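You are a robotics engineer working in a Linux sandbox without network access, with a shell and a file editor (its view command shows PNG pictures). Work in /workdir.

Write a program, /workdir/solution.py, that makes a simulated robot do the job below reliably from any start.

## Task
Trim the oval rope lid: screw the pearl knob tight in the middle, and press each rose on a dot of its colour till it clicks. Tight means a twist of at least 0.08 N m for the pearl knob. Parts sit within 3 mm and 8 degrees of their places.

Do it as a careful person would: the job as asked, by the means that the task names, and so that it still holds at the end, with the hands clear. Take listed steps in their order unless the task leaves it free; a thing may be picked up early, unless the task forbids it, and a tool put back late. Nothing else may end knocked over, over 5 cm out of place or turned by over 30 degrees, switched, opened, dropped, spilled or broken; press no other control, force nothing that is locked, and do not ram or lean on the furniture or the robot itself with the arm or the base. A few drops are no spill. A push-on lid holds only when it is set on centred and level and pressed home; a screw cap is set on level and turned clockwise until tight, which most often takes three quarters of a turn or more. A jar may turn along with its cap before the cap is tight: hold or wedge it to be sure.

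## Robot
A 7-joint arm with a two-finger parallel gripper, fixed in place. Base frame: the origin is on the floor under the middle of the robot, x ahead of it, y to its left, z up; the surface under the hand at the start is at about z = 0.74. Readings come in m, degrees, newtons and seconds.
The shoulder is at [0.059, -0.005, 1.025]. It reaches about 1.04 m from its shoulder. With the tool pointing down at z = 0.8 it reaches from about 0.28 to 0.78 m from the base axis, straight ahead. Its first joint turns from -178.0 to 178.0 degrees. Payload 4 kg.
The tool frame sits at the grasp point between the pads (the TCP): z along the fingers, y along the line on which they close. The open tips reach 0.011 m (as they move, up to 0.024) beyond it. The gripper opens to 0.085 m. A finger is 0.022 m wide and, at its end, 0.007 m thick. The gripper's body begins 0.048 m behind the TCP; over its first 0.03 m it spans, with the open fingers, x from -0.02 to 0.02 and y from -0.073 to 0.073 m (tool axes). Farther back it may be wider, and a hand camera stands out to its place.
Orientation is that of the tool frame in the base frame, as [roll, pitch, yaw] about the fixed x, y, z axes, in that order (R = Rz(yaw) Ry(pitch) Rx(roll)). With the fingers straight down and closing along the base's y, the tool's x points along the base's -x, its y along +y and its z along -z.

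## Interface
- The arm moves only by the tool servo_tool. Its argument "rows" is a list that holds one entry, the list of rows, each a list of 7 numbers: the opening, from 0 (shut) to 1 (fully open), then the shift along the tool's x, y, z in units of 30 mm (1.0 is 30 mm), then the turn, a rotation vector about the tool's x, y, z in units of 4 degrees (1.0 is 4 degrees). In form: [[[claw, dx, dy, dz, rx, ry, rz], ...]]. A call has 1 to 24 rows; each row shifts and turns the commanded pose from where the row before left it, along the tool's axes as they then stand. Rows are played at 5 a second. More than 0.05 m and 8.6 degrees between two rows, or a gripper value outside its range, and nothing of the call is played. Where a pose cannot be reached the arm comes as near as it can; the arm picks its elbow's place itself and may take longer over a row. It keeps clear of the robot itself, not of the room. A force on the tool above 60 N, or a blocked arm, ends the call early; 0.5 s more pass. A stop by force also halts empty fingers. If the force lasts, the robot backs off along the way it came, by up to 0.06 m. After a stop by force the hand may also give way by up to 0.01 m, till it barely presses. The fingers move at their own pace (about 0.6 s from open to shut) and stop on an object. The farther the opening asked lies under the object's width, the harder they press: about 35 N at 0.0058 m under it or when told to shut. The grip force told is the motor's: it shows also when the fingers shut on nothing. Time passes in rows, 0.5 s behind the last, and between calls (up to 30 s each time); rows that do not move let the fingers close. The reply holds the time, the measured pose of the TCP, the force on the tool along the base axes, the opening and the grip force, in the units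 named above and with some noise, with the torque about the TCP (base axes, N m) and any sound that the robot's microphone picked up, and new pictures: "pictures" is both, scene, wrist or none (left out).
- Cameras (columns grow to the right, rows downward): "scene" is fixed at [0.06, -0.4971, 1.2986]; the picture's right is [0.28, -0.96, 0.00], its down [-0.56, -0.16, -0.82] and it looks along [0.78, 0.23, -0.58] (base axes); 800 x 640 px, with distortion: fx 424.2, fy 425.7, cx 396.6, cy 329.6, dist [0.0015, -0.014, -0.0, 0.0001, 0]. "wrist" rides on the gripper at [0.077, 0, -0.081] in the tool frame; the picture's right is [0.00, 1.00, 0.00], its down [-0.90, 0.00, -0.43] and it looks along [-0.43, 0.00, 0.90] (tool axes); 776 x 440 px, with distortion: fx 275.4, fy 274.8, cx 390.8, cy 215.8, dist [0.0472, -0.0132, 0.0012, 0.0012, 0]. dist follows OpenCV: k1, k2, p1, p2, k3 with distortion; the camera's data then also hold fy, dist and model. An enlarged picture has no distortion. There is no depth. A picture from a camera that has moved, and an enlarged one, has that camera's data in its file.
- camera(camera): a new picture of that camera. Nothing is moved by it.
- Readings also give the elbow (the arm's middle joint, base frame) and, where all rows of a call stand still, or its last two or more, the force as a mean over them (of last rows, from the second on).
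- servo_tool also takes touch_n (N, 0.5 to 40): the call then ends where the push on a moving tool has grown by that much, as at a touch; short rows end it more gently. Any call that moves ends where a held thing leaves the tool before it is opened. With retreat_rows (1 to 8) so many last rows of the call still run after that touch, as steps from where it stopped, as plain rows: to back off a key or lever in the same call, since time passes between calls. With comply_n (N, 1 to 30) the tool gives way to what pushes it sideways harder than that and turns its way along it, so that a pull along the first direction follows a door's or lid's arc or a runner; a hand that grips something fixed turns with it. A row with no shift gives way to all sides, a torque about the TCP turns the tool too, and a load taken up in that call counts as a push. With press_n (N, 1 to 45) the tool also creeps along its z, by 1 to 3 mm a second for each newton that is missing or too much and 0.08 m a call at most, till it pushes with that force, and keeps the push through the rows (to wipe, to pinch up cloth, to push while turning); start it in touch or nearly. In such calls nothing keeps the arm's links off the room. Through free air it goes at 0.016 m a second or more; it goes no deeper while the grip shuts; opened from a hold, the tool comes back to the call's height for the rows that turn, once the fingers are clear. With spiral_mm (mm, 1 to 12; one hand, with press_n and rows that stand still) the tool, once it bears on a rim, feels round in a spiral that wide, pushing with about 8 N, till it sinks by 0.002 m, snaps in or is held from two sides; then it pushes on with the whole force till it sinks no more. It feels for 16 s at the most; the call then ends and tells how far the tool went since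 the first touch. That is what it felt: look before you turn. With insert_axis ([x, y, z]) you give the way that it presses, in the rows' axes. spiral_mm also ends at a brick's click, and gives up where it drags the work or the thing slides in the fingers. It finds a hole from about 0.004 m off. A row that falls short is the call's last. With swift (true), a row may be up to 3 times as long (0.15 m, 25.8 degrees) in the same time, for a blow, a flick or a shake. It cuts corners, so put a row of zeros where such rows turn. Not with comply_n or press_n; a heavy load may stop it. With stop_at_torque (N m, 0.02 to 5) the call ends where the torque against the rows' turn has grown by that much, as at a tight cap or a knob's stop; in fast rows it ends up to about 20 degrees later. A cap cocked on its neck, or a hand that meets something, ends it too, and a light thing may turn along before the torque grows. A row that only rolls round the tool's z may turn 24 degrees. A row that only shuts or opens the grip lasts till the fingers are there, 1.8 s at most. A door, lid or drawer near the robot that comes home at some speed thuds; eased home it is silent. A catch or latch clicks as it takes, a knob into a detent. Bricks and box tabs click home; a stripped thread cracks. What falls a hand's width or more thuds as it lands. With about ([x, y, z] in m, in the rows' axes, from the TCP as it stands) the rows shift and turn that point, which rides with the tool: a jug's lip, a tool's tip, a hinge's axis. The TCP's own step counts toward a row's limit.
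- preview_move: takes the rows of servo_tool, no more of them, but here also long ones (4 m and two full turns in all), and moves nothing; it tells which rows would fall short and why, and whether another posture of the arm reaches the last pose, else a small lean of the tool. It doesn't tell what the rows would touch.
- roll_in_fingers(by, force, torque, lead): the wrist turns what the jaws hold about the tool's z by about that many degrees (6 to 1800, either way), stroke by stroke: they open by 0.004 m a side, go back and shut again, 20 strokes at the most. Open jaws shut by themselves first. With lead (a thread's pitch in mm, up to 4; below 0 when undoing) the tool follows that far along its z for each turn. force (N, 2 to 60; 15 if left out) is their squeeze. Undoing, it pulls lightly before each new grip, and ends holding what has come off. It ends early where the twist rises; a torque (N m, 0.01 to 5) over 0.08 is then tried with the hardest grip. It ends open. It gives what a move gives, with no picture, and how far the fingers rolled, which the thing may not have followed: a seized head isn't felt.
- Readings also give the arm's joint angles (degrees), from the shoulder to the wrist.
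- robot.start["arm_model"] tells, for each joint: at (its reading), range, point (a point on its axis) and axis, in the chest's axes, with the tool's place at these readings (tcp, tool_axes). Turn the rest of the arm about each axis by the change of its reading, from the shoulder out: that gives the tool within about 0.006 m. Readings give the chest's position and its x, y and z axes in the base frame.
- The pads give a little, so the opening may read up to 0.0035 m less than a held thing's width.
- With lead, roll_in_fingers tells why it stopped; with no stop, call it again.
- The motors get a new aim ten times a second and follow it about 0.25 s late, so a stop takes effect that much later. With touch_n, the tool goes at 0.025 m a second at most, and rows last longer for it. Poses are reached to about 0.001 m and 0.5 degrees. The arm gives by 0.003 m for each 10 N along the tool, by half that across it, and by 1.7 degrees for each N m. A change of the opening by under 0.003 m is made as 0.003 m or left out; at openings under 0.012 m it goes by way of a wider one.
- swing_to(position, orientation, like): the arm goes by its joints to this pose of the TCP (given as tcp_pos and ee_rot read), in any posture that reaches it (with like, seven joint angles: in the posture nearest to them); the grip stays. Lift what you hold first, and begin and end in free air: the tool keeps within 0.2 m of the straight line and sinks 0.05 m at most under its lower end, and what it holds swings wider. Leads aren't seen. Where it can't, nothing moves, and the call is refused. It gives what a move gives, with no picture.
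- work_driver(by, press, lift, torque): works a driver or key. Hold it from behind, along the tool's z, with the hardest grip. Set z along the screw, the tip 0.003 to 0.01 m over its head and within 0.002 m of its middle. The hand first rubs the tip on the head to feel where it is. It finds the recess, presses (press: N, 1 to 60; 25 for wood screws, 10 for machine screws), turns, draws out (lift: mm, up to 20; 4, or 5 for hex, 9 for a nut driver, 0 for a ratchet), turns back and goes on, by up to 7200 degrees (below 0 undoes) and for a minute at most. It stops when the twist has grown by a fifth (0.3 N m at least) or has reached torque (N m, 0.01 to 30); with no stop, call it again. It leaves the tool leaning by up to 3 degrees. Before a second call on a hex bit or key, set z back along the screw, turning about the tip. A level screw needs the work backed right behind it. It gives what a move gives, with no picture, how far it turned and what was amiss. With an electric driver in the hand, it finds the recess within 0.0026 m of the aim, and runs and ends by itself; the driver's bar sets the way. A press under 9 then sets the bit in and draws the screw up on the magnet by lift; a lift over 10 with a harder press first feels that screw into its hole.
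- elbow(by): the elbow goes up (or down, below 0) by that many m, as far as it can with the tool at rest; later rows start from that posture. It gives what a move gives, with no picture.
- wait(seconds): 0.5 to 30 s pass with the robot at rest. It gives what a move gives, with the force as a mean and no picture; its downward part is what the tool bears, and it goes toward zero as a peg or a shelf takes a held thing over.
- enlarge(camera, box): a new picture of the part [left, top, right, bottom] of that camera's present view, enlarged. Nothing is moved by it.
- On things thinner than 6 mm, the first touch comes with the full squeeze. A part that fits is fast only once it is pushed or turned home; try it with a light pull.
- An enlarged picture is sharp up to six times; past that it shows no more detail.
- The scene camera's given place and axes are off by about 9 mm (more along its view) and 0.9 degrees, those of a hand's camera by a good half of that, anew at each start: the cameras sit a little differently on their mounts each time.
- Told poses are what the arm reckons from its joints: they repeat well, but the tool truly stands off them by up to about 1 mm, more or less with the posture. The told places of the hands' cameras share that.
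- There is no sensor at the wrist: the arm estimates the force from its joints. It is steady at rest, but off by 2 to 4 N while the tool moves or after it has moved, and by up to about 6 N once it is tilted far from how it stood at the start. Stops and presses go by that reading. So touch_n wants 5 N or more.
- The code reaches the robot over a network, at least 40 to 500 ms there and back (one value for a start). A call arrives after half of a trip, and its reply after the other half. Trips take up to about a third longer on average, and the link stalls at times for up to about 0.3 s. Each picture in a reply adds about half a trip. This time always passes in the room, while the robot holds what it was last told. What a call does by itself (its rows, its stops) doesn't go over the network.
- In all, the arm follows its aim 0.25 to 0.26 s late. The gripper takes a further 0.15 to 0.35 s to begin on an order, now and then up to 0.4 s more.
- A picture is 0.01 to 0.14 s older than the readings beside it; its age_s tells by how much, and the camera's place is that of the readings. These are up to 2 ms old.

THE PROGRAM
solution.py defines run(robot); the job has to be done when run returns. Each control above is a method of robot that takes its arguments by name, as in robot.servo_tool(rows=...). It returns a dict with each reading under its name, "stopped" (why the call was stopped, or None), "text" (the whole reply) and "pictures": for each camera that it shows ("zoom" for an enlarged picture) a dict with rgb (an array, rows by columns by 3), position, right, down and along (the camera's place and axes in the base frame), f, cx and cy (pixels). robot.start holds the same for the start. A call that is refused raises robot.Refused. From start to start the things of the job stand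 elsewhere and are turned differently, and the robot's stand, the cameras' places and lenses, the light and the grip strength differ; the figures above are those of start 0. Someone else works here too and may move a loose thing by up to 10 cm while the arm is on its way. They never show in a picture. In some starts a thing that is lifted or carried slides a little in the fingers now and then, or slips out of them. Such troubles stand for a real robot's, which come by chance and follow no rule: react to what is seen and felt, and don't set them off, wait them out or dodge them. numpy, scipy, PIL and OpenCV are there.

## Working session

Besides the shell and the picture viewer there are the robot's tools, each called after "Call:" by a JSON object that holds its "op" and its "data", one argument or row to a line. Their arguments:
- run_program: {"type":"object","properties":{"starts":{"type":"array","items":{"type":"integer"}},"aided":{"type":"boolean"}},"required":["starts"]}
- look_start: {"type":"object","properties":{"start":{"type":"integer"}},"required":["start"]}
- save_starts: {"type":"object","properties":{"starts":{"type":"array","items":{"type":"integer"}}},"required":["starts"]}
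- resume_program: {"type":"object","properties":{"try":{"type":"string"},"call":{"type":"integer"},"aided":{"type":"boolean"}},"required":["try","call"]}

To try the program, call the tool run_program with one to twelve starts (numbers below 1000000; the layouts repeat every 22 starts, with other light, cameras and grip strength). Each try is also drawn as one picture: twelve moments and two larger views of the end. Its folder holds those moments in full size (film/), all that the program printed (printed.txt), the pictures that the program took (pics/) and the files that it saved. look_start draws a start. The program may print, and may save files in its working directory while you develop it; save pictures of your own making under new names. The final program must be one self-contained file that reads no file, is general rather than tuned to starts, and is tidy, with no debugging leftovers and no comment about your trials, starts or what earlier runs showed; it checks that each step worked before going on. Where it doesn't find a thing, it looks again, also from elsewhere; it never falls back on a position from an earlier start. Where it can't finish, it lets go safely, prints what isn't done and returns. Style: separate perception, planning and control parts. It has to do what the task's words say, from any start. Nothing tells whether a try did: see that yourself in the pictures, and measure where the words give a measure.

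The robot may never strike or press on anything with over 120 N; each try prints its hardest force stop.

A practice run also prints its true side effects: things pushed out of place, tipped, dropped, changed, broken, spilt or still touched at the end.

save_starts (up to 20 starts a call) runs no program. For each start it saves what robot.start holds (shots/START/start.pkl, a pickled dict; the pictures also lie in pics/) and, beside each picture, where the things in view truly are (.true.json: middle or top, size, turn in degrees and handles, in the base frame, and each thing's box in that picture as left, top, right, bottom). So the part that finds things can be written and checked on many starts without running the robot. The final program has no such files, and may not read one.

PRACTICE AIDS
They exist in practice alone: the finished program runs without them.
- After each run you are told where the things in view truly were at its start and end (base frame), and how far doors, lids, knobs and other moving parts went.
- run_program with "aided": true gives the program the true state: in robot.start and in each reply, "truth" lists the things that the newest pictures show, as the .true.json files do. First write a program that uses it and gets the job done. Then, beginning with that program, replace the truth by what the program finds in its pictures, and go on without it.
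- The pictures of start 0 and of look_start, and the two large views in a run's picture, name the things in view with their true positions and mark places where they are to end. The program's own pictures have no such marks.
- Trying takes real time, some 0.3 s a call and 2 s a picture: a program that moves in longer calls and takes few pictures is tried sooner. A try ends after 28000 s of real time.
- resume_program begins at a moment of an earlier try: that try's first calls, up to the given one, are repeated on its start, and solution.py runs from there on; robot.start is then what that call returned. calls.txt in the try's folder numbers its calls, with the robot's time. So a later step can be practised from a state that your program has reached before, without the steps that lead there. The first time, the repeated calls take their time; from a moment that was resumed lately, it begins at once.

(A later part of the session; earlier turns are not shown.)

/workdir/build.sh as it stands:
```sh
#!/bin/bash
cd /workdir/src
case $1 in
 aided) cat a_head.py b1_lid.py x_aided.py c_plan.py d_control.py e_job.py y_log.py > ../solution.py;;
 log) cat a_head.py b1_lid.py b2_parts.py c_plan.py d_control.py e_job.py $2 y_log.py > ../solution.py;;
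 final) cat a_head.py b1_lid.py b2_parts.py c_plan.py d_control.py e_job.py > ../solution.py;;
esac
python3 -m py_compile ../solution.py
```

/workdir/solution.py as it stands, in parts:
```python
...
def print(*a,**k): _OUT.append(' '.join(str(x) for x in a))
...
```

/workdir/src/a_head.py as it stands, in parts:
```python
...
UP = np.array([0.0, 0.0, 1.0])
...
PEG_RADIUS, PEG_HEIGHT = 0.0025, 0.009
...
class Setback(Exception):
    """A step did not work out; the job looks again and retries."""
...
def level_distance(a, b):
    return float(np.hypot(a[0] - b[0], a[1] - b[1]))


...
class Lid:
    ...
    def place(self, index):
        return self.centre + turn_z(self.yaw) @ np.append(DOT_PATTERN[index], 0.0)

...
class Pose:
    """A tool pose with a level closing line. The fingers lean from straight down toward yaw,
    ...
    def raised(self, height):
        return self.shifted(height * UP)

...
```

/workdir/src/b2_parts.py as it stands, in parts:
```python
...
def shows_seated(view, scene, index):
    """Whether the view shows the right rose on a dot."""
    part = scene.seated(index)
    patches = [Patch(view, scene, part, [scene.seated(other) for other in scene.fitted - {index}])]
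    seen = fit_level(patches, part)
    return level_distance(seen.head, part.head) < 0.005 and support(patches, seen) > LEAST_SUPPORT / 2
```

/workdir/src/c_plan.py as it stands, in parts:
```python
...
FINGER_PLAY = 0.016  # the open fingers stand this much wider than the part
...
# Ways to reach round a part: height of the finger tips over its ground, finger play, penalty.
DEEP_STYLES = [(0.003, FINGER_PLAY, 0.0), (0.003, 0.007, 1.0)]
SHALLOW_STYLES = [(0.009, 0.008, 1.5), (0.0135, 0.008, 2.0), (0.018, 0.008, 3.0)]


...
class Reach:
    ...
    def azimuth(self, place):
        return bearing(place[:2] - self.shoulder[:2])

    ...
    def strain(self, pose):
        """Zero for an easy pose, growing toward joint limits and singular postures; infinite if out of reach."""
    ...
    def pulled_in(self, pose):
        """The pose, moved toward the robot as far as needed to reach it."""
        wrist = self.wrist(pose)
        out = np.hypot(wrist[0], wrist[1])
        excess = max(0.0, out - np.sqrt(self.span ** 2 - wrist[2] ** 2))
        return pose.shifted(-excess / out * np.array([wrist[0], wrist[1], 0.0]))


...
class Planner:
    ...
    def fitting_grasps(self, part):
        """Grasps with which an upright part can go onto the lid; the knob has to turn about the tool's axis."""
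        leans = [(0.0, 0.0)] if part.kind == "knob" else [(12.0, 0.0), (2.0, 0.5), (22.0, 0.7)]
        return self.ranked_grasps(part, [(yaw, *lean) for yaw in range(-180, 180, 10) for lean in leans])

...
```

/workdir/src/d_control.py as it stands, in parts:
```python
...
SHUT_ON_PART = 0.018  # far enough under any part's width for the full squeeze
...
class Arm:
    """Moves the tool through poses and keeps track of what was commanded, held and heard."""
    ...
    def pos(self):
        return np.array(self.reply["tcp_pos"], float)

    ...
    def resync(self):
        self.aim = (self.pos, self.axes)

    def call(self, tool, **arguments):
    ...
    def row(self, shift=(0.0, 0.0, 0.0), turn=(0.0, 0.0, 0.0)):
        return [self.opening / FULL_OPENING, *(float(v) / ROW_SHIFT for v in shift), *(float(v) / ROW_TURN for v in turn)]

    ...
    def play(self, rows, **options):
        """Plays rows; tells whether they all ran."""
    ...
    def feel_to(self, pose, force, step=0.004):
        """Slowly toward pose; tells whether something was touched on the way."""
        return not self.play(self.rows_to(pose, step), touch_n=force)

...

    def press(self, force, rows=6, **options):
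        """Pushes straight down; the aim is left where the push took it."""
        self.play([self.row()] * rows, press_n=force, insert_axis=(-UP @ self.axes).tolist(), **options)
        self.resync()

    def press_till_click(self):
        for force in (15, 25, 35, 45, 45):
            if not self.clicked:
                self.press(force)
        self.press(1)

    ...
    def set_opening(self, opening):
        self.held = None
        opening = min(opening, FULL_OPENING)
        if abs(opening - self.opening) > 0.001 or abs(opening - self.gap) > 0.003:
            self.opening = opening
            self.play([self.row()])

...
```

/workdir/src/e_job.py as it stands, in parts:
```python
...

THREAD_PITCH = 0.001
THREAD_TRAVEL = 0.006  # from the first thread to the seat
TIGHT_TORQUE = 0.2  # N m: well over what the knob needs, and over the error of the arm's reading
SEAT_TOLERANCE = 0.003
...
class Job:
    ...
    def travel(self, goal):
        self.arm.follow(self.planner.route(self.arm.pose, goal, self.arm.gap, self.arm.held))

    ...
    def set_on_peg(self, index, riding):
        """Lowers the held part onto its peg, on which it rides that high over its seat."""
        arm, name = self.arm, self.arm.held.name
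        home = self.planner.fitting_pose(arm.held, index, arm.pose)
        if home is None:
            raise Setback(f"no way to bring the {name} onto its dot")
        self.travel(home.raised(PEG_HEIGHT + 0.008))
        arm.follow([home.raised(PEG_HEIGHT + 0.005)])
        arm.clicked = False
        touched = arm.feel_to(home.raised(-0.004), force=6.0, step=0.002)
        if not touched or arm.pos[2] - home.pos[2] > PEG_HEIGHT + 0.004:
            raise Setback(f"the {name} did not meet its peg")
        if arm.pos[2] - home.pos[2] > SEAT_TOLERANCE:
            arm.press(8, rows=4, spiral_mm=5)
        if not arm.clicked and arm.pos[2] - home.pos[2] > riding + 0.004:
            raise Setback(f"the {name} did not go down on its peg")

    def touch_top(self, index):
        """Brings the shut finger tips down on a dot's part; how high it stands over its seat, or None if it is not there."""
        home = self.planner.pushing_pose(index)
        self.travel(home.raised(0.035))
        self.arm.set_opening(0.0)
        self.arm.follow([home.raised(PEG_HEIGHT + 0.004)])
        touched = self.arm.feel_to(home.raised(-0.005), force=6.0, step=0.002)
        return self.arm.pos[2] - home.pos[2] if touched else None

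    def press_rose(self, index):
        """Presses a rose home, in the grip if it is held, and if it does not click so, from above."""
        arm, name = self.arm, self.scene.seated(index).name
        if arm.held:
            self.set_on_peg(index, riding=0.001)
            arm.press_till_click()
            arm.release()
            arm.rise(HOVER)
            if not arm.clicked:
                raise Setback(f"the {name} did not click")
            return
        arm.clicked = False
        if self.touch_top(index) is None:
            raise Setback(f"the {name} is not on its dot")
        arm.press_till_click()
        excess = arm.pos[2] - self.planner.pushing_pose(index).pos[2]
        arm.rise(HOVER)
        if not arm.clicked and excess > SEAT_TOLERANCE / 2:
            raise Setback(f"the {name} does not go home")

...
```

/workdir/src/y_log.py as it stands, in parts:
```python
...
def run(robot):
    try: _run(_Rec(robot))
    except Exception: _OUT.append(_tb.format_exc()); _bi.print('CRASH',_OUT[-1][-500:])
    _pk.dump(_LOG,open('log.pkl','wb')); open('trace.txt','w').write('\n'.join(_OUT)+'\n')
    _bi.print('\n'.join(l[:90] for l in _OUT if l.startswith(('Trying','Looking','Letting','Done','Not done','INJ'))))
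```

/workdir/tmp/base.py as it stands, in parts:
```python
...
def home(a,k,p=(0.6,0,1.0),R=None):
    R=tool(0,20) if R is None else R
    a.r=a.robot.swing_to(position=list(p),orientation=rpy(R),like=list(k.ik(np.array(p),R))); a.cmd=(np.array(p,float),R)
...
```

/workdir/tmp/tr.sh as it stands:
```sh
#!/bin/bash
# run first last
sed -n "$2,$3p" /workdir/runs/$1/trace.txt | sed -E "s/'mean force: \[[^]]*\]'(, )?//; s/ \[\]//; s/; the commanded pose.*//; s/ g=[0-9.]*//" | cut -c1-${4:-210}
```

```bash
cd /workdir/tmp; ./tr.sh 018_start33 1 330 190 | grep -v "photo\|set_opening\|line_up\|/rise\|view/glide\|travel\|take_hold\|>handling\|lift/" | sed 's/ q=\[[^]]*\]//; s/ T=[-0-9.]*//' | sed -n '8,110p'
```

```text
   >fitting_pose [0.6887, -0.1393, 0.7962] yaw-13 lean0
   >fitting_pose [0.6887, -0.1393, 0.7959] yaw-13 lean-0
#44 t=75.8 screw_knob/set_on_peg/follow  p=[0.6881, -0.139, 0.8103] F=[-0.9, 0.2, 1.6] o=0.0293 
#45 t=77.8 screw_knob/set_on_peg/feel_to {'touch_n': 6.0} p=[0.6882, -0.1391, 0.8022] F=[-0.1, -0.1, 4.3] o=0.0293 ["stopped in row 7: the force on the t
#46 t=85.5 screw_knob/set_on_peg/press {'press_n': 8, 'spiral_mm': 5} p=[0.6876, -0.1388, 0.802] F=[1.9, -1.7, 3.4] o=0.0293 ['the tool went since the f
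#47 t=150.9 screw_knob/roll {'by': 900} p=[0.6879, -0.1382, 0.8018] F=[-1.3, -1.3, 3.2] o=0.0425 ['fingers rolled: 900.0', 'strokes: 6']
#48 t=211.1 screw_knob/roll {'by': 900} p=[0.6898, -0.1387, 0.8019] F=[0.8, -2.2, 1.3] o=0.0425 ['fingers rolled: 720.0', 'strokes: 5']
#49 t=274.7 screw_knob/roll {'by': 900} p=[0.6895, -0.139, 0.8025] F=[2.0, -0.3, 2.6] o=0.0425 ['fingers rolled: 541.0', 'strokes: 6', 'stopped: the tw
#51 t=277.4 screw_knob/is_tight/glide_to/follow  p=[0.6892, -0.1392, 0.8028] F=[0.3, -1.7, 3.0] o=0.0455 
#53 t=279.8 screw_knob/is_tight/meets_torque {'stop_at_torque': 0.30000000000000004} p=[0.6892, -0.139, 0.8029] F=[0.9, 1.8, 3.3] o=0.0293 ['stopped in
   >is_tight True
#58 t=286.5 screw_knob/touch_top/follow  p=[0.6931, -0.1402, 0.8448] F=[0.4, -1.8, 3.6] o=0.0 
#59 t=289.1 screw_knob/touch_top/feel_to {'touch_n': 6.0} p=[0.6921, -0.1399, 0.8324] F=[-1.1, 0.3, 2.7] o=0.0 ["stopped in row 10: the force on the tool 
   >touch_top 0.8
   >align_lid 6/6 d=[1.1 0.1 0. ] -1.4
   >fitting_pose [0.7707, -0.1408, 0.798] yaw-12 lean12
   >inspect_part red upright [0.7213, -0.2474, 0.7754] h0 t0 from red upright [0.7217, -0.2469, 0.7754] h0 t0
   >fitting_pose [0.7707, -0.1408, 0.798] yaw-12 lean12
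   >fitting_pose [0.7716, -0.141, 0.7973] yaw-12 lean12
#75 t=310.9 press_rose/set_on_peg/follow  p=[0.7726, -0.1419, 0.8108] F=[-0.1, 0.6, 2.5] o=0.0307 
#76 t=313.1 press_rose/set_on_peg/feel_to {'touch_n': 6.0} p=[0.7716, -0.1417, 0.8036] F=[0.7, -0.8, 2.6] o=0.0307 ["stopped in row 8: the force on the to
#77 t=317.0 press_rose/set_on_peg/press {'press_n': 8, 'spiral_mm': 5} p=[0.7698, -0.1407, 0.7974] F=[-0.4, -0.6, 4.0] o=0.0307 ['the tool went since the
#78 t=318.8 press_rose/press_till_click/press {'press_n': 1} p=[0.77, -0.1408, 0.7996] F=[0.3, 0.1, 0.9] o=0.0307
   >align_lid 5/5 d=[0.3 0.3 0. ] 0.1
   >fitting_pose [0.6066, -0.1369, 0.798] yaw-14 lean12
   >inspect_part red upright [0.7039, 0.0535, 0.7754] h0 t0 from red upright [0.7042, 0.0542, 0.7754] h0 t0
   >fitting_pose [0.6066, -0.1369, 0.798] yaw-14 lean12
   >fitting_pose [0.6067, -0.1369, 0.7991] yaw-14 lean12
#95 t=340.7 press_rose/set_on_peg/follow  p=[0.606, -0.1368, 0.8145] F=[1.6, -1.5, 2.0] o=0.0307 
#96 t=343.4 press_rose/set_on_peg/feel_to {'touch_n': 6.0} p=[0.6068, -0.1369, 0.8006] F=[0.0, 0.1, 2.6] o=0.0307 ["stopped in row 10: the force on the 
#97 t=345.1 press_rose/press_till_click/press {'press_n': 15} p=[0.6073, -0.1369, 0.8003] F=[-3.4, 0.5, 15.8] o=0.0307
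#98 t=346.9 press_rose/press_till_click/press {'press_n': 25} p=[0.6065, -0.137, 0.7991] F=[-9.6, 2.1, 25.2] o=0.0307 ['heard: snap']
#99 t=348.7 press_rose/press_till_click/press {'press_n': 1} p=[0.6067, -0.1371, 0.8001] F=[-0.7, 0.3, 0.6] o=0.0307
   >align_lid 4/4 d=[-0.3 -0.2  0. ] -0.0
   >fitting_pose [0.7295, -0.0952, 0.798] yaw12 lean12
   >inspect_part pink upright [0.7642, 0.0212, 0.7754] h0 t0 from pink upright [0.7636, 0.0214, 0.7754] h0 t0
   >fitting_pose [0.7295, -0.0952, 0.798] yaw12 lean12
   >fitting_pose [0.7295, -0.0952, 0.7977] yaw12 lean12
#116 t=369.3 press_rose/set_on_peg/follow  p=[0.7298, -0.0947, 0.8121] F=[-0.2, -1.3, 2.8] o=0.03 
#117 t=372.0 press_rose/set_on_peg/feel_to {'touch_n': 6.0} p=[0.7299, -0.0949, 0.8001] F=[-1.0, -0.6, 4.1] o=0.03 ["stopped in row 10: the force on th
#118 t=373.8 press_rose/press_till_click/press {'press_n': 15} p=[0.7303, -0.0952, 0.7998] F=[-5.3, 0.8, 15.2] o=0.03
#119 t=375.6 press_rose/press_till_click/press {'press_n': 25} p=[0.7299, -0.0952, 0.7988] F=[-10.7, 1.8, 25.1] o=0.03 ['heard: snap']
#120 t=377.3 press_rose/press_till_click/press {'press_n': 1} p=[0.7299, -0.0952, 0.7993] F=[0.3, 0.6, 0.8] o=0.03
   >align_lid 3/3 d=[0.3 0.1 0. ] 0.1
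   >fitting_pose [0.6478, -0.1832, 0.798] yaw-8 lean12
   >inspect_part pink upright [0.7622, -0.3206, 0.7754] h0 t0 from pink upright [0.7621, -0.3204, 0.7754] h0 t0
   >fitting_pose [0.6478, -0.1832, 0.798] yaw-8 lean12
   >fitting_pose [0.6477, -0.1832, 0.7998] yaw-8 lean12
#137 t=398.6 press_rose/set_on_peg/follow  p=[0.6473, -0.1841, 0.8158] F=[0.5, 0.3, 1.6] o=0.0307 
#138 t=401.5 press_rose/set_on_peg/feel_to {'touch_n': 6.0} p=[0.6476, -0.1832, 0.8015] F=[0.2, -0.6, 3.3] o=0.0307 ["stopped in row 10: the force on th
#139 t=403.2 press_rose/press_till_click/press {'press_n': 15} p=[0.648, -0.1833, 0.8011] F=[-4.2, 0.6, 14.9] o=0.0307
#140 t=405.1 press_rose/press_till_click/press {'press_n': 25} p=[0.6478, -0.1834, 0.7999] F=[-9.1, 2.8, 25.4] o=0.0307 ['heard: snap']
#141 t=406.8 press_rose/press_till_click/press {'press_n': 1} p=[0.6475, -0.1833, 0.8026] F=[-0.4, -1.2, 1.5] o=0.0307
   >align_lid 2/2 d=[-0.7 -0.2  0. ] 0.2
   >fitting_pose [0.7263, -0.1838, 0.7986] yaw-26 lean22
   >inspect_part yellow upright [0.6849, -0.5283, 0.7754] h0 t0 from yellow upright [0.6845, -0.5269, 0.7754] h0 t0
   >fitting_pose [0.7263, -0.1838, 0.7986] yaw-26 lean22
   >fitting_pose [0.7264, -0.1838, 0.8002] yaw-26 lean22
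#158 t=429.7 press_rose/set_on_peg/follow  p=[0.7265, -0.1847, 0.8152] F=[0.0, 0.3, 3.0] o=0.03 
#159 t=432.2 press_rose/set_on_peg/feel_to {'touch_n': 6.0} p=[0.7264, -0.1842, 0.8005] F=[2.1, -0.3, 2.3] o=0.03 ['heard: snap', "stopped in row 10: t
#160 t=433.9 press_rose/press_till_click/press {'press_n': 1} p=[0.7265, -0.1841, 0.8016] F=[0.5, -0.4, 1.2] o=0.03
   >align_lid 1/1 d=[ 1.  -0.5  0. ] -0.0
   >fitting_pose [0.6497, -0.0941, 0.798] yaw1 lean12
   >inspect_part yellow upright [0.7202, 0.1794, 0.7754] h0 t0 from yellow upright [0.7195, 0.1793, 0.7754] h0 t0
   >fitting_pose [0.6497, -0.0941, 0.798] yaw1 lean12
   >fitting_pose [0.6508, -0.0941, 0.7988] yaw1 lean12
#177 t=456.6 press_rose/set_on_peg/follow  p=[0.6509, -0.0943, 0.8126] F=[-1.5, -0.2, 2.7] o=0.0307 
#178 t=458.9 press_rose/set_on_peg/feel_to {'touch_n': 6.0} p=[0.6511, -0.0943, 0.804] F=[0.9, -0.2, 2.2] o=0.0307 ["stopped in row 8: the force on the
#179 t=476.2 press_rose/set_on_peg/press {'press_n': 8, 'spiral_mm': 5} p=[0.6459, -0.0948, 0.8002] F=[2.9, -3.8, 8.8] o=0.0307 ['the tool went since t
#180 t=478.0 press_rose/press_till_click/press {'press_n': 15} p=[0.6461, -0.0945, 0.8001] F=[0.8, -3.5, 14.6] o=0.0307
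#181 t=479.7 press_rose/press_till_click/press {'press_n': 25} p=[0.6465, -0.0949, 0.7989] F=[-3.0, -3.4, 25.2] o=0.0307 ['heard: snap']
#182 t=481.5 press_rose/press_till_click/press {'press_n': 1} p=[0.6466, -0.095, 0.799] F=[6.8, -4.5, 0.2] o=0.0307
   >align_lid 0/0 d=[0. 0. 0.] 0.0
Trying again: the red rose does not show on its dot
#192 t=492.9 recover/search/unfold_to  p=[0.5846, -0.1404, 1.0] F=[-2.0, -1.4, 2.3] o=0.0853 
   >align_lid 0/2 d=[0. 0. 0.] 0.0
   >align_lid 1/2 d=[-0.1 -0.9  0. ] 0.0
   >find_parts pink upright [0.727, -0.0926, 0.7917] h0 t0; red upright [0.7698, -0.1374, 0.7917] h0 t0
   >find_parts pink upright [0.727, -0.0926, 0.7917] h0 t0; red upright [0.7698, -0.1374, 0.7917] h0 t0
#204 t=510.1 press_rose/touch_top/follow  p=[0.7736, -0.1369, 0.8344] F=[-1.0, 0.3, 1.9] o=0.0 
#205 t=512.9 press_rose/touch_top/feel_to {'touch_n': 6.0} p=[0.7736, -0.1367, 0.8224] F=[-0.7, -0.9, 3.2] o=0.0 ["stopped in row 10: the force on the t
   >touch_top 0.8
#206 t=514.6 press_rose/press_till_click/press {'press_n': 15} p=[0.7739, -0.1367, 0.8223] F=[-5.9, 0.1, 15.2] o=0.0
#207 t=516.4 press_rose/press_till_click/press {'press_n': 25} p=[0.7742, -0.1367, 0.8222] F=[-10.7, 1.0, 25.0] o=0.0
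#208 t=518.1 press_rose/press_till_click/press {'press_n': 35} p=[0.7747, -0.1368, 0.8222] F=[-14.8, 2.4, 35.3] o=0.0
#209 t=519.9 press_rose/press_till_click/press {'press_n': 45} p=[0.7752, -0.1369, 0.8223] F=[-19.0, 2.6, 45.4] o=0.0
#210 t=521.7 press_rose/press_till_click/press {'press_n': 45} p=[0.7754, -0.137, 0.8223] F=[-17.7, 3.0, 44.2] o=0.0
#211 t=523.4 press_rose/press_till_click/press {'press_n': 1} p=[0.774, -0.1368, 0.8229] F=[0.0, -0.7, 1.1] o=0.0
   >align_lid 0/1 d=[0. 0. 0.] 0.0
   >align_lid 0/1 d=[0. 0. 0.] 0.0
Trying again: the yellow rose does not show on its dot
#219 t=532.8 recover/search/unfold_to  p=[0.5852, -0.14, 1.0004] F=[-0.2, -0.4, 2.3] o=0.0853 
   >align_lid 0/2 d=[0. 0. 0.] 0.0
   >align_lid 0/2 d=[0. 0. 0.] 0.0
   >find_parts pink upright [0.7288, -0.093, 0.7917] h0 t0; yellow upright [0.6492, -0.0963, 0.7917] h0 t0
   >find_parts pink upright [0.7288, -0.093, 0.7917] h0 t0; yellow upright [0.6492, -0.0963, 0.7917] h0 t0
#232 t=550.9 press_rose/touch_top/follow  p=[0.7287, -0.0946, 0.8347] F=[0.8, -0.1, 1.7] o=0.0 
#233 t=553.5 press_rose/touch_top/feel_to {'touch_n': 6.0} p=[0.7291, -0.0946, 0.8223] F=[-1.7, 0.0, 2.7] o=0.0 ["stopped in row 10: the force on the to
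   >touch_top 0.7
#234 t=555.2 press_rose/press_till_click/press {'press_n': 15} p=[0.7294, -0.0946, 0.8221] F=[-7.1, 0.8, 15.5] o=0.0
#235 t=557.0 press_rose/press_till_click/press {'press_n': 25} p=[0.7295, -0.0946, 0.8219] F=[-11.9, 1.4, 25.9] o=0.0
#236 t=558.8 press_rose/press_till_click/press {'press_n': 35} p=[0.7296, -0.0946, 0.8219] F=[-15.9, 2.0, 34.5] o=0.0
#237 t=560.5 press_rose/press_till_click/press {'press_n': 45} p=[0.7299, -0.0945, 0.8218] F=[-20.8, 2.7, 45.6] o=0.0
```

```bash
cd /workdir/tmp; f() { grep -B$2 -A$3 "$4" /workdir/runs/$1/trace.txt | grep -v "photo" | sed -E "s/'mean force: \[[^]]*\]'(, )?//; s/ \[\]//; s/; the commanded pose.*//; s/ q=\[[^]]*\]//; s/ T=[-0-9.]*//; s/press_rose.//" | cut -c1-200; }; f 018_start24 14 26 "did not click"; echo; f 018_start224 7 22 "did not meet"
```

```text
#95 t=372.6 lift/feel_to {'touch_n': 12.0} p=[0.7884, 0.0407, 0.7948] F=[-0.8, -1.2, -2.1] o=0.0307 g=41.9 
   >fitting_pose [0.77, -0.0927, 0.7991] yaw-7 lean12
#96 t=375.1 set_on_peg/travel/follow  p=[0.7712, -0.0921, 0.8163] F=[0.2, 0.1, -1.1] o=0.0303 g=41.8 
#97 t=376.3 set_on_peg/follow  p=[0.7709, -0.093, 0.813] F=[-0.6, 1.4, 1.2] o=0.0303 g=41.4 
#98 t=378.9 set_on_peg/feel_to {'touch_n': 6.0} p=[0.7716, -0.0926, 0.8064] F=[-0.3, -1.2, 0.9] o=0.0303 g=42.1 ["stopped in row 8: the force on the tool changed by as much as was asked
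#99 t=384.4 set_on_peg/press {'press_n': 8, 'spiral_mm': 5} p=[0.769, -0.0949, 0.8008] F=[-0.8, -1.2, 0.8] o=0.0303 g=41.7 ['the tool went since the first touch: [-0.0025, -0.0021, -0.0055]', 'stopped
#100 t=386.4 press_till_click/press {'press_n': 15} p=[0.7696, -0.095, 0.7992] F=[-6.7, -0.5, 14.7] o=0.0303 g=41.5
#101 t=388.5 press_till_click/press {'press_n': 25} p=[0.7704, -0.0951, 0.7989] F=[-10.1, 0.3, 24.9] o=0.0303 g=42.2
#102 t=390.5 press_till_click/press {'press_n': 35} p=[0.7718, -0.0946, 0.7982] F=[-12.8, 0.9, 34.6] o=0.0303 g=42.3
#103 t=392.6 press_till_click/press {'press_n': 45} p=[0.7736, -0.0942, 0.797] F=[-18.7, 2.8, 44.9] o=0.0307 g=41.5
#104 t=394.6 press_till_click/press {'press_n': 45} p=[0.7737, -0.0942, 0.7969] F=[-18.6, 2.6, 45.1] o=0.0307 g=41.8
#105 t=396.6 press_till_click/press {'press_n': 1} p=[0.7723, -0.0942, 0.7985] F=[1.6, 0.4, 1.7] o=0.0303 g=41.9
#106 t=398.5 release/set_opening  p=[0.7723, -0.0941, 0.7985] F=[-0.8, -0.4, -0.6] o=0.0466 g=0.0
#107 t=400.4 rise  p=[0.7702, -0.0951, 0.8354] F=[-0.4, -2.4, -1.5] o=0.0466 g=0.1 
Trying again: the red rose did not click
#108 t=403.1 recover/get_clear/rise  p=[0.7698, -0.0949, 0.9302] F=[-0.8, -1.0, 0.0] o=0.0466 g=0.0 
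#109 t=404.5 recover/search/set_opening  p=[0.7698, -0.0949, 0.9301] F=[-0.8, -1.0, 0.0] o=0.0851 g=0.1
#110 t=407.9 recover/search/unfold_to  p=[0.5854, -0.0911, 1.0007] F=[0.0, -0.7, 0.4] o=0.0851 g=0.1 
#111 t=409.1 recover/search/view/glide_to/follow  p=[0.5849, -0.0911, 0.9998] F=[-0.1, -2.0, -0.2] o=0.0851 g=0.0 
#114 t=412.7 recover/search/view/glide_to/follow  p=[0.5847, 0.0889, 0.999] F=[-1.4, -2.0, 0.7] o=0.0851 g=0.0 
#117 t=418.4 recover/search/view/glide_to/follow  p=[0.5837, -0.3507, 0.9979] F=[1.3, 0.4, 0.8] o=0.0851 g=0.0 
   >align_lid 6/6 d=[1.6 0.  0. ] -0.0
   >find_parts red upright [0.7737, -0.0934, 0.7929] h0 t0
   >find_parts red upright [0.7737, -0.0934, 0.7929] h0 t0; pink upright [0.7178, 0.0309, 0.7766] h0 t0; pink upright [0.6569, -0.1969, 0.7766] h0 t0; red upright [0.5683, 0.0281, 0.7766] h0 t0; yello
#120 t=429.0 touch_top/travel/follow  p=[0.7765, -0.0928, 0.8565] F=[-1.5, -1.0, -0.5] o=0.0851 g=0.1 
#121 t=430.8 touch_top/set_opening  p=[0.7765, -0.0926, 0.8571] F=[-1.4, -1.3, 0.7] o=0.0 g=33.7
#122 t=432.0 touch_top/follow  p=[0.7761, -0.0929, 0.8348] F=[-0.7, 1.8, -0.3] o=0.0 g=33.8 
#123 t=434.5 touch_top/feel_to {'touch_n': 6.0} p=[0.7766, -0.0929, 0.8255] F=[0.0, -1.7, 3.2] o=0.0 g=34.1 ["stopped in row 8: the force on the tool changed by as much as was asked
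   >touch_top 2.8
#124 t=436.5 press_till_click/press {'press_n': 15} p=[0.7777, -0.0932, 0.8249] F=[-2.2, -1.4, 14.7] o=0.0 g=32.0
#125 t=438.6 press_till_click/press {'press_n': 25} p=[0.7777, -0.093, 0.8239] F=[-9.0, 0.0, 25.0] o=0.0 g=31.9 ['heard: snap']
#126 t=440.6 press_till_click/press {'press_n': 1} p=[0.777, -0.093, 0.825] F=[0.4, -2.5, 1.0] o=0.0 g=33.9
#127 t=442.5 rise  p=[0.7768, -0.0928, 0.8651] F=[0.7, 0.6, -2.7] o=0.0 g=33.8 
#128 t=443.8 review_lid/rise  p=[0.7763, -0.0926, 0.881] F=[0.5, -2.1, 1.1] o=0.0 g=34.2 
#129 t=445.6 review_lid/set_opening  p=[0.7763, -0.0926, 0.8805] F=[0.5, -2.2, 1.1] o=0.0847 g=0.0
--
#194 t=565.0 lift/feel_to {'touch_n': 12.0} p=[0.657, -0.1968, 0.7955] F=[-1.3, 1.4, -2.5] o=0.03 g=41.8 
   >fitting_pose [0.7312, -0.0468, 0.7994] yaw6 lean12
#195 t=569.9 set_on_peg/travel/follow  p=[0.7319, -0.0474, 0.8164] F=[0.4, 0.7, -0.6] o=0.03 g=41.6 
#196 t=571.1 set_on_peg/follow  p=[0.7318, -0.0475, 0.8135] F=[0.3, -0.5, -0.7] o=0.03 g=41.8 
#197 t=573.4 set_on_peg/feel_to {'touch_n': 6.0} p=[0.7323, -0.0473, 0.8072] F=[-0.6, 1.4, 0.2] o=0.03 g=42.0 ["stopped in row 7: the force on the tool changed by as much as was asked
#198 t=578.7 set_on_peg/press {'press_n': 8, 'spiral_mm': 5} p=[0.73, -0.0491, 0.8018] F=[-0.6, 0.5, 0.6] o=0.03 g=41.4 ['the tool went since the first touch: [-0.0027, -0.0016, -0.0053]', 'stopped in
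#199 t=580.8 press_till_click/press {'press_n': 15} p=[0.7305, -0.0491, 0.8002] F=[-7.5, 1.1, 15.2] o=0.03 g=41.8
#200 t=582.8 press_till_click/press {'press_n': 25} p=[0.731, -0.0492, 0.8] F=[-10.1, 1.6, 24.8] o=0.03 g=42.4
#201 t=584.8 press_till_click/press {'press_n': 35} p=[0.7322, -0.0483, 0.7994] F=[-13.8, 1.3, 35.0] o=0.03 g=42.4
#202 t=586.8 press_till_click/press {'press_n': 45} p=[0.733, -0.0478, 0.7986] F=[-19.3, 1.7, 45.0] o=0.0303 g=41.6
#203 t=588.8 press_till_click/press {'press_n': 45} p=[0.7332, -0.0479, 0.7985] F=[-19.7, 1.7, 45.3] o=0.0303 g=41.8
#204 t=590.9 press_till_click/press {'press_n': 1} p=[0.7319, -0.0486, 0.7996] F=[1.3, 0.8, 2.5] o=0.0303 g=41.5
#205 t=592.5 release/set_opening  p=[0.7306, -0.0493, 0.7978] F=[1.1, -0.6, -1.4] o=0.0462 g=0.1
#206 t=594.3 rise  p=[0.7295, -0.0503, 0.8363] F=[-0.4, -0.4, -1.7] o=0.0462 g=0.0 
Trying again: the pink rose did not click
#207 t=597.0 recover/get_clear/rise  p=[0.7295, -0.0498, 0.9306] F=[-0.3, 1.6, -2.4] o=0.0462 g=0.0 
#208 t=598.6 recover/search/set_opening  p=[0.7296, -0.0497, 0.9306] F=[-0.3, 1.5, -2.4] o=0.0851 g=0.1
#209 t=601.4 recover/search/unfold_to  p=[0.5842, -0.0906, 1.0] F=[0.5, -1.4, -1.6] o=0.0851 g=0.0 
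#210 t=602.6 recover/search/view/glide_to/follow  p=[0.5856, -0.0913, 1.0002] F=[0.1, 0.2, -1.4] o=0.0851 g=0.1 
#213 t=606.3 recover/search/view/glide_to/follow  p=[0.586, 0.0886, 0.9989] F=[0.3, -1.7, -0.8] o=0.0851 g=0.0 
#216 t=612.0 recover/search/view/glide_to/follow  p=[0.5844, -0.3516, 1.0002] F=[0.0, 0.7, 0.1] o=0.0851 g=0.1 
   >align_lid 3/4 d=[-0.3 -0.3  0. ] 0.1
   >find_parts pink upright [0.7315, -0.0462, 0.7929] h0 t0
   >find_parts pink upright [0.7315, -0.0462, 0.7929] h0 t0; pink upright [0.7044, 0.1886, 0.7766] h0 t0; yellow upright [0.6721, -0.5281, 0.7766] h0 t0; yellow upright [0.671, 0.1031, 0.7766] h0 t0
#219 t=620.4 touch_top/travel/follow  p=[0.7373, -0.048, 0.8579] F=[-1.4, 0.6, 1.2] o=0.0851 g=0.2 
#220 t=622.6 touch_top/set_opening  p=[0.7372, -0.0482, 0.8582] F=[-1.4, 0.4, 1.3] o=0.0 g=29.3
#221 t=623.8 touch_top/follow  p=[0.7366, -0.0482, 0.8356] F=[-0.7, 0.1, -1.3] o=0.0 g=29.4 
#222 t=626.5 touch_top/feel_to {'touch_n': 6.0} p=[0.7375, -0.048, 0.8255] F=[-0.9, -1.0, 1.4] o=0.0 g=31.8 ["stopped in row 9: the force on the tool changed by as much as was asked
   >touch_top 2.8
#223 t=628.5 press_till_click/press {'press_n': 15} p=[0.7389, -0.0482, 0.8245] F=[-2.5, -0.5, 14.3] o=0.0 g=31.7
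#224 t=630.6 press_till_click/press {'press_n': 25} p=[0.7384, -0.0482, 0.824] F=[-8.7, 0.7, 25.0] o=0.0 g=32.1 ['heard: snap']
#225 t=632.6 press_till_click/press {'press_n': 1} p=[0.7372, -0.0481, 0.8242] F=[-0.9, -1.9, 1.9] o=0.0 g=31.9
#226 t=634.4 rise  p=[0.7364, -0.0475, 0.8626] F=[-1.2, -0.8, -4.5] o=0.0 g=29.2 
#227 t=635.6 review_lid/rise  p=[0.7363, -0.0475, 0.879] F=[0.3, -1.6, 0.1] o=0.0 g=29.0 
#228 t=637.5 review_lid/set_opening  p=[0.7364, -0.0475, 0.8791] F=[0.4, -1.7, 0.1] o=0.0851 g=0.0

#153 t=441.3 take_hold/feel_to {'touch_n': 9.0} p=[0.6093, 0.2703, 0.7843] F=[0.1, 0.4, 2.0] o=0.0461 g=0.1 
#154 t=442.7 take_hold/grip/set_opening  p=[0.6093, 0.2702, 0.7844] F=[0.2, 0.4, 2.6] o=0.031 g=31.8
#155 t=444.1 lift/feel_to {'touch_n': 12.0} p=[0.6093, 0.2705, 0.7979] F=[0.4, 0.4, 1.4] o=0.031 g=31.7 
   >fitting_pose [0.7287, 0.0639, 0.8006] yaw-4 lean12
#156 t=448.0 set_on_peg/travel/follow  p=[0.7286, 0.0634, 0.8183] F=[-0.5, 0.8, 2.8] o=0.031 g=31.8 
#157 t=449.0 set_on_peg/follow  p=[0.7288, 0.0635, 0.8154] F=[-0.3, 2.0, 3.0] o=0.031 g=31.4 
#158 t=451.6 set_on_peg/feel_to {'touch_n': 6.0} p=[0.7285, 0.064, 0.8019] F=[-1.7, 1.6, 7.4] o=0.031 g=31.9 
Trying again: the yellow rose did not meet its peg
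#159 t=452.6 recover/get_clear/rise  p=[0.7289, 0.0633, 0.8118] F=[0.8, 1.2, 1.5] o=0.031 g=31.6 
#160 t=455.0 recover/get_clear/put_down/travel/follow  p=[0.7191, -0.0697, 0.791] F=[0.0, 0.9, 2.6] o=0.031 g=31.7 
#161 t=456.0 recover/get_clear/put_down/travel/follow  p=[0.7188, -0.0697, 0.7971] F=[-0.4, 0.8, 1.7] o=0.031 g=32.1 
#162 t=457.8 recover/get_clear/put_down/feel_to {'touch_n': 6.0} p=[0.7191, -0.0697, 0.7845] F=[-1.5, 1.3, 6.3] o=0.031 g=32.4 
#163 t=459.2 recover/get_clear/put_down/release/set_opening  p=[0.7187, -0.0697, 0.7844] F=[0.1, 1.2, 1.6] o=0.0472 g=0.0
#164 t=460.8 recover/get_clear/put_down/rise  p=[0.718, -0.0697, 0.8258] F=[-0.1, 0.0, 2.8] o=0.0472 g=0.0 
#165 t=463.6 recover/get_clear/rise  p=[0.7172, -0.0694, 0.9313] F=[1.2, 1.9, 2.3] o=0.0472 g=0.0 
#166 t=464.8 recover/search/set_opening  p=[0.7172, -0.0694, 0.9313] F=[1.1, 1.9, 2.3] o=0.0853 g=0.0
#167 t=467.1 recover/search/unfold_to  p=[0.585, 0.1095, 1.0004] F=[0.7, 0.1, 3.0] o=0.0853 g=0.0 
#168 t=468.1 recover/search/view/glide_to/follow  p=[0.5847, 0.1087, 0.9994] F=[1.0, -0.2, 3.5] o=0.0853 g=0.1 
#171 t=470.8 recover/search/view/glide_to/follow  p=[0.5854, 0.2894, 1.0006] F=[0.0, 0.7, 2.9] o=0.0853 g=0.0 
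#174 t=475.5 recover/search/view/glide_to/follow  p=[0.585, -0.152, 0.9991] F=[0.7, -0.4, 2.9] o=0.0853 g=0.0 
   >align_lid 2/2 d=[0.1 0.1 0. ] 0.0
   >find_parts 
   >find_parts yellow upright [0.7185, -0.2242, 0.7768] h0 t0; yellow upright [0.7218, -0.071, 0.7768] h0 t0
   >fitting_pose [0.7294, 0.0643, 0.7994] yaw-14 lean12
```

```bash
cd /workdir; cat src/a_head.py src/b1_lid.py src/b2_parts.py src/c_plan.py src/d_control.py > solution.py; cat >> solution.py <<'EOF'
class Reach:
    def __init__(s,st): pass
def run(robot):
    a=Arm(robot); a.opening=SHUT_ON_PART
    def sh(t):
        r=a.reply; print(t,r['t'],r['tcp_pos'],r['ee_rot'],r['wrist_force'],[l[:60] for l in r['text'].split('\n') if l.startswith(('heard','stopped'))])
    sh('start')
    for f in (5,15,25,35,1):
        a.press(f,comply_n=3); sh(f'comply {f}')
    for f in (15,35,1):
        a.play([a.row()]*6,press_n=f,insert_axis=((-UP+[-0.2,0,0])@a.axes).tolist()); sh(f'tilt .2 {f}')
    for f in (15,35,1):
        a.play([a.row()]*6,press_n=f,insert_axis=((-UP+[-0.4,0,0])@a.axes).tolist()); sh(f'tilt .4 {f}')
EOF
```

```text
(no output)
```

Call:
{"op": "resume_program", "data": {
  "try": "018_start33",
  "call": 96,
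  "aided": true
}}

```text
start 33: the program ran to its end; ended at 363 s after 11 calls; force stops 0; side effects: rl rose is still touched; picture: runs/019_start33/film.png
truly, at the start (base frame, m): press rose middle [0.722, -0.249, 0.768], turned 32.0 degrees; press rose middle [0.763, -0.322, 0.768], turned 63.0 degrees; press rose middle [0.721, 0.18, 0.768], turned -173.0 degrees; press rose middle [0.705, 0.054, 0.768], turned -173.0 degrees; press rose middle [0.765, 0.02, 0.768], turned -2.0 degrees; press rose middle [0.685, -0.529, 0.768], turned 76.0 degrees; pearl knob middle [0.649, -0.396, 0.769], turned -78.0 degrees; oval rope lid middle [0.69, -0.14, 0.767], turned 0.0 degrees
truly, at the end (base frame, m): press rose middle [0.771, -0.142, 0.785], turned 111.0 degrees; press rose middle [0.763, -0.322, 0.768], turned 63.0 degrees; press rose middle [0.721, 0.18, 0.768], turned -173.0 degrees; press rose middle [0.607, -0.138, 0.785], turned 173.0 degrees; press rose middle [0.685, -0.529, 0.768], turned 76.0 degrees; pearl knob middle [0.689, -0.14, 0.79], turned -20.0 degrees; oval rope lid middle [0.689, -0.14, 0.768], turned -1.0 degrees; purple work board middle [0.69, -0.2, 0.753], turned -90.0 degrees; leaflet middle [0.974, -0.13, 0.873], turned -91.0 degrees
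start 343.4 [0.6066, -0.1372, 0.8004] [-179.9, -11.5, -14.5] [0.0, 0.1, 2.6] ['stopped in row 10: the force on the tool changed by as much ']
comply 5 345.1 [0.6068, -0.137, 0.8004] [-179.9, -11.7, -14.5] [0.1, -0.9, 5.0] []
comply 15 346.9 [0.607, -0.1372, 0.8001] [-179.9, -11.9, -14.5] [-2.0, 0.4, 14.8] []
comply 25 348.6 [0.6066, -0.1371, 0.7993] [-179.9, -12.3, -14.5] [-1.9, 0.3, 23.4] ['heard: snap']
comply 35 350.4 [0.6066, -0.1371, 0.7991] [-179.8, -13.0, -14.5] [-3.1, 1.1, 34.3] []
comply 1 352.2 [0.6045, -0.1368, 0.7993] [-179.9, -11.9, -14.5] [5.0, -1.4, 2.7] []
tilt .2 15 353.9 [0.6045, -0.1368, 0.7992] [-179.9, -12.1, -14.5] [2.2, -0.7, 15.0] []
tilt .2 35 355.7 [0.6045, -0.1369, 0.799] [-179.8, -13.0, -14.5] [-3.4, 2.1, 35.7] []
tilt .2 1 357.4 [0.6046, -0.1368, 0.7993] [180.0, -11.7, -14.5] [3.4, -1.1, -0.1] []
tilt .4 15 359.2 [0.6044, -0.1368, 0.7991] [-179.9, -12.2, -14.5] [4.2, 0.7, 13.7] []
tilt .4 35 361.0 [0.6042, -0.1369, 0.7989] [-179.8, -13.6, -14.4] [3.7, 1.8, 36.0] []
tilt .4 1 362.7 [0.6045, -0.1369, 0.7991] [180.0, -11.7, -14.4] [3.3, -2.1, 1.2] []
```

```bash
cd /workdir/src; python3 - <<'EOF'
s=open('d_control.py').read()
old=s[s.index("    def press(self"):s.index("    def press_till_click")]
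s=s.replace(old,'''    def press(self, force, spiral_mm=None):
        """Pushes straight down, giving way sideways or feeling round in a spiral."""
        manner = {"spiral_mm": spiral_mm} if spiral_mm else {"comply_n": 3}
        self.play([self.row()] * 6, press_n=force, insert_axis=(-UP @ self.axes).tolist(), **manner)
        self.resync()

''')
open('d_control.py','w').write(s)

s=open('c_plan.py').read()
s=s.replace('''DEEP_STYLES = [(0.003, FINGER_PLAY, 0.0), (0.003, 0.007, 1.0)]
''','''DEEP_STYLES = [(0.003, FINGER_PLAY, 0.0), (0.003, 0.007, 1.0)]
FITTING_STYLES = [(0.006, FINGER_PLAY, 0.0), (0.006, 0.007, 1.0)]  # the part may slide up as it is pressed
''')
s=s.replace("[(yaw, *lean) for yaw in range(-180, 180, 10) for lean in leans])","[(yaw, *lean) for yaw in range(-180, 180, 10) for lean in leans], FITTING_STYLES)")
open('c_plan.py','w').write(s)

s=open('e_job.py').read()
old=s[s.index("        touched = arm.feel_to(home.raised(-0.004)"):s.index("    def touch_top")]
s=s.replace(old,'''        arm.feel_to(home.raised(-0.008), force=6.0, step=0.002)
        if not -0.004 < arm.pos[2] - home.pos[2] < PEG_HEIGHT + 0.005:
            raise Setback(f"the {name} did not meet its peg")
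        arm.press(6)
        if not arm.clicked and arm.pos[2] - home.pos[2] > riding + 0.0015:
            arm.press(8, spiral_mm=5)
        if not arm.clicked and arm.pos[2] - home.pos[2] > riding + 0.004:
            raise Setback(f"the {name} did not go down on its peg")

''')
s=s.replace("self.set_on_peg(index, riding=0.001)","self.set_on_peg(index, riding=CLICK_TRAVEL)")
s=s.replace("THREAD_PITCH = 0.001\n","CLICK_TRAVEL = 0.002  # of a rose, from resting on its peg to home\nTHREAD_PITCH = 0.001\n")
s=s.replace('''        touched = self.arm.feel_to(home.raised(-0.005), force=6.0, step=0.002)
        return self.arm.pos[2] - home.pos[2] if touched else None
''','''        self.arm.feel_to(home.raised(-0.009), force=6.0, step=0.002)
        excess = self.arm.pos[2] - home.pos[2]
        return excess if excess > -0.004 else None
''')
s=s.replace("excess > SEAT_TOLERANCE / 2","excess > SEAT_TOLERANCE")
open('e_job.py','w').write(s)

s=open('b2_parts.py').read()
s=s.replace("level_distance(seen.head, part.head) < 0.005 and","level_distance(seen.head, part.head) < 0.012 and")
open('b2_parts.py','w').write(s)
EOF
cat > w_inject.py <<'EOF'
_rng=None; _left=[0]
_sop=Job.set_on_peg; _seen={}
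def _drop(job,index,riding):
    global _rng
    arm=job.arm; sc=job.scene
    if _rng is None: _rng=np.random.default_rng(int(abs(arm.robot.start['pictures']['wrist']['f'])*1000)+SEED)
    _seen[index]=_seen.get(index,0)+1
    if _seen[index]>1 or _rng.random()>(0.9 if index==0 else 0.6): return _sop(job,index,riding)
    mode=_rng.choice(['lid','lid','edge','edge','board','near'])
    c=sc.lid.centre
    if mode=='lid': p=c+[_rng.uniform(-.09,.09),_rng.uniform(-.05,.05),0]
    elif mode=='edge': a=_rng.uniform(0,6.28); p=c+[0.125*np.cos(a),0.09*np.sin(a),0]
    elif mode=='near': p=sc.lid.place(index)+[*_rng.normal(0,0.006,2),0]
    else: p=np.array([_rng.uniform(0.56,0.8),c[1]+_rng.choice([-1,1])*_rng.uniform(0.1,0.3),c[2]])
    h=_rng.uniform(0.04,0.075) if mode!='near' else 0.02
    pose=Pose(p+UP*(h+0.028),arm.reach.azimuth(p)+_rng.uniform(-50,50),arm.pose.lean+_rng.choice([0,25,40]))
    if arm.reach.strain(pose)==np.inf: pose=replace(pose,lean=20.0,yaw=arm.reach.azimuth(p))
    job.travel(arm.reach.pulled_in(pose))
    name=arm.held.name; print('INJ',name,mode,p.round(3),round(h,3),round(pose.lean))
    arm.set_opening(0.05); arm.call('wait',seconds=1)
    raise Setback('injected')
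Job.set_on_peg=_drop
SEED=0
EOF
cd ..; ./build.sh log w_inject.py; sed -i "s/l.startswith(('Trying',/'injected' not in l and l.startswith(('Trying',/" src/y_log.py; ./build.sh log w_inject.py
```

```text
(no output)
```

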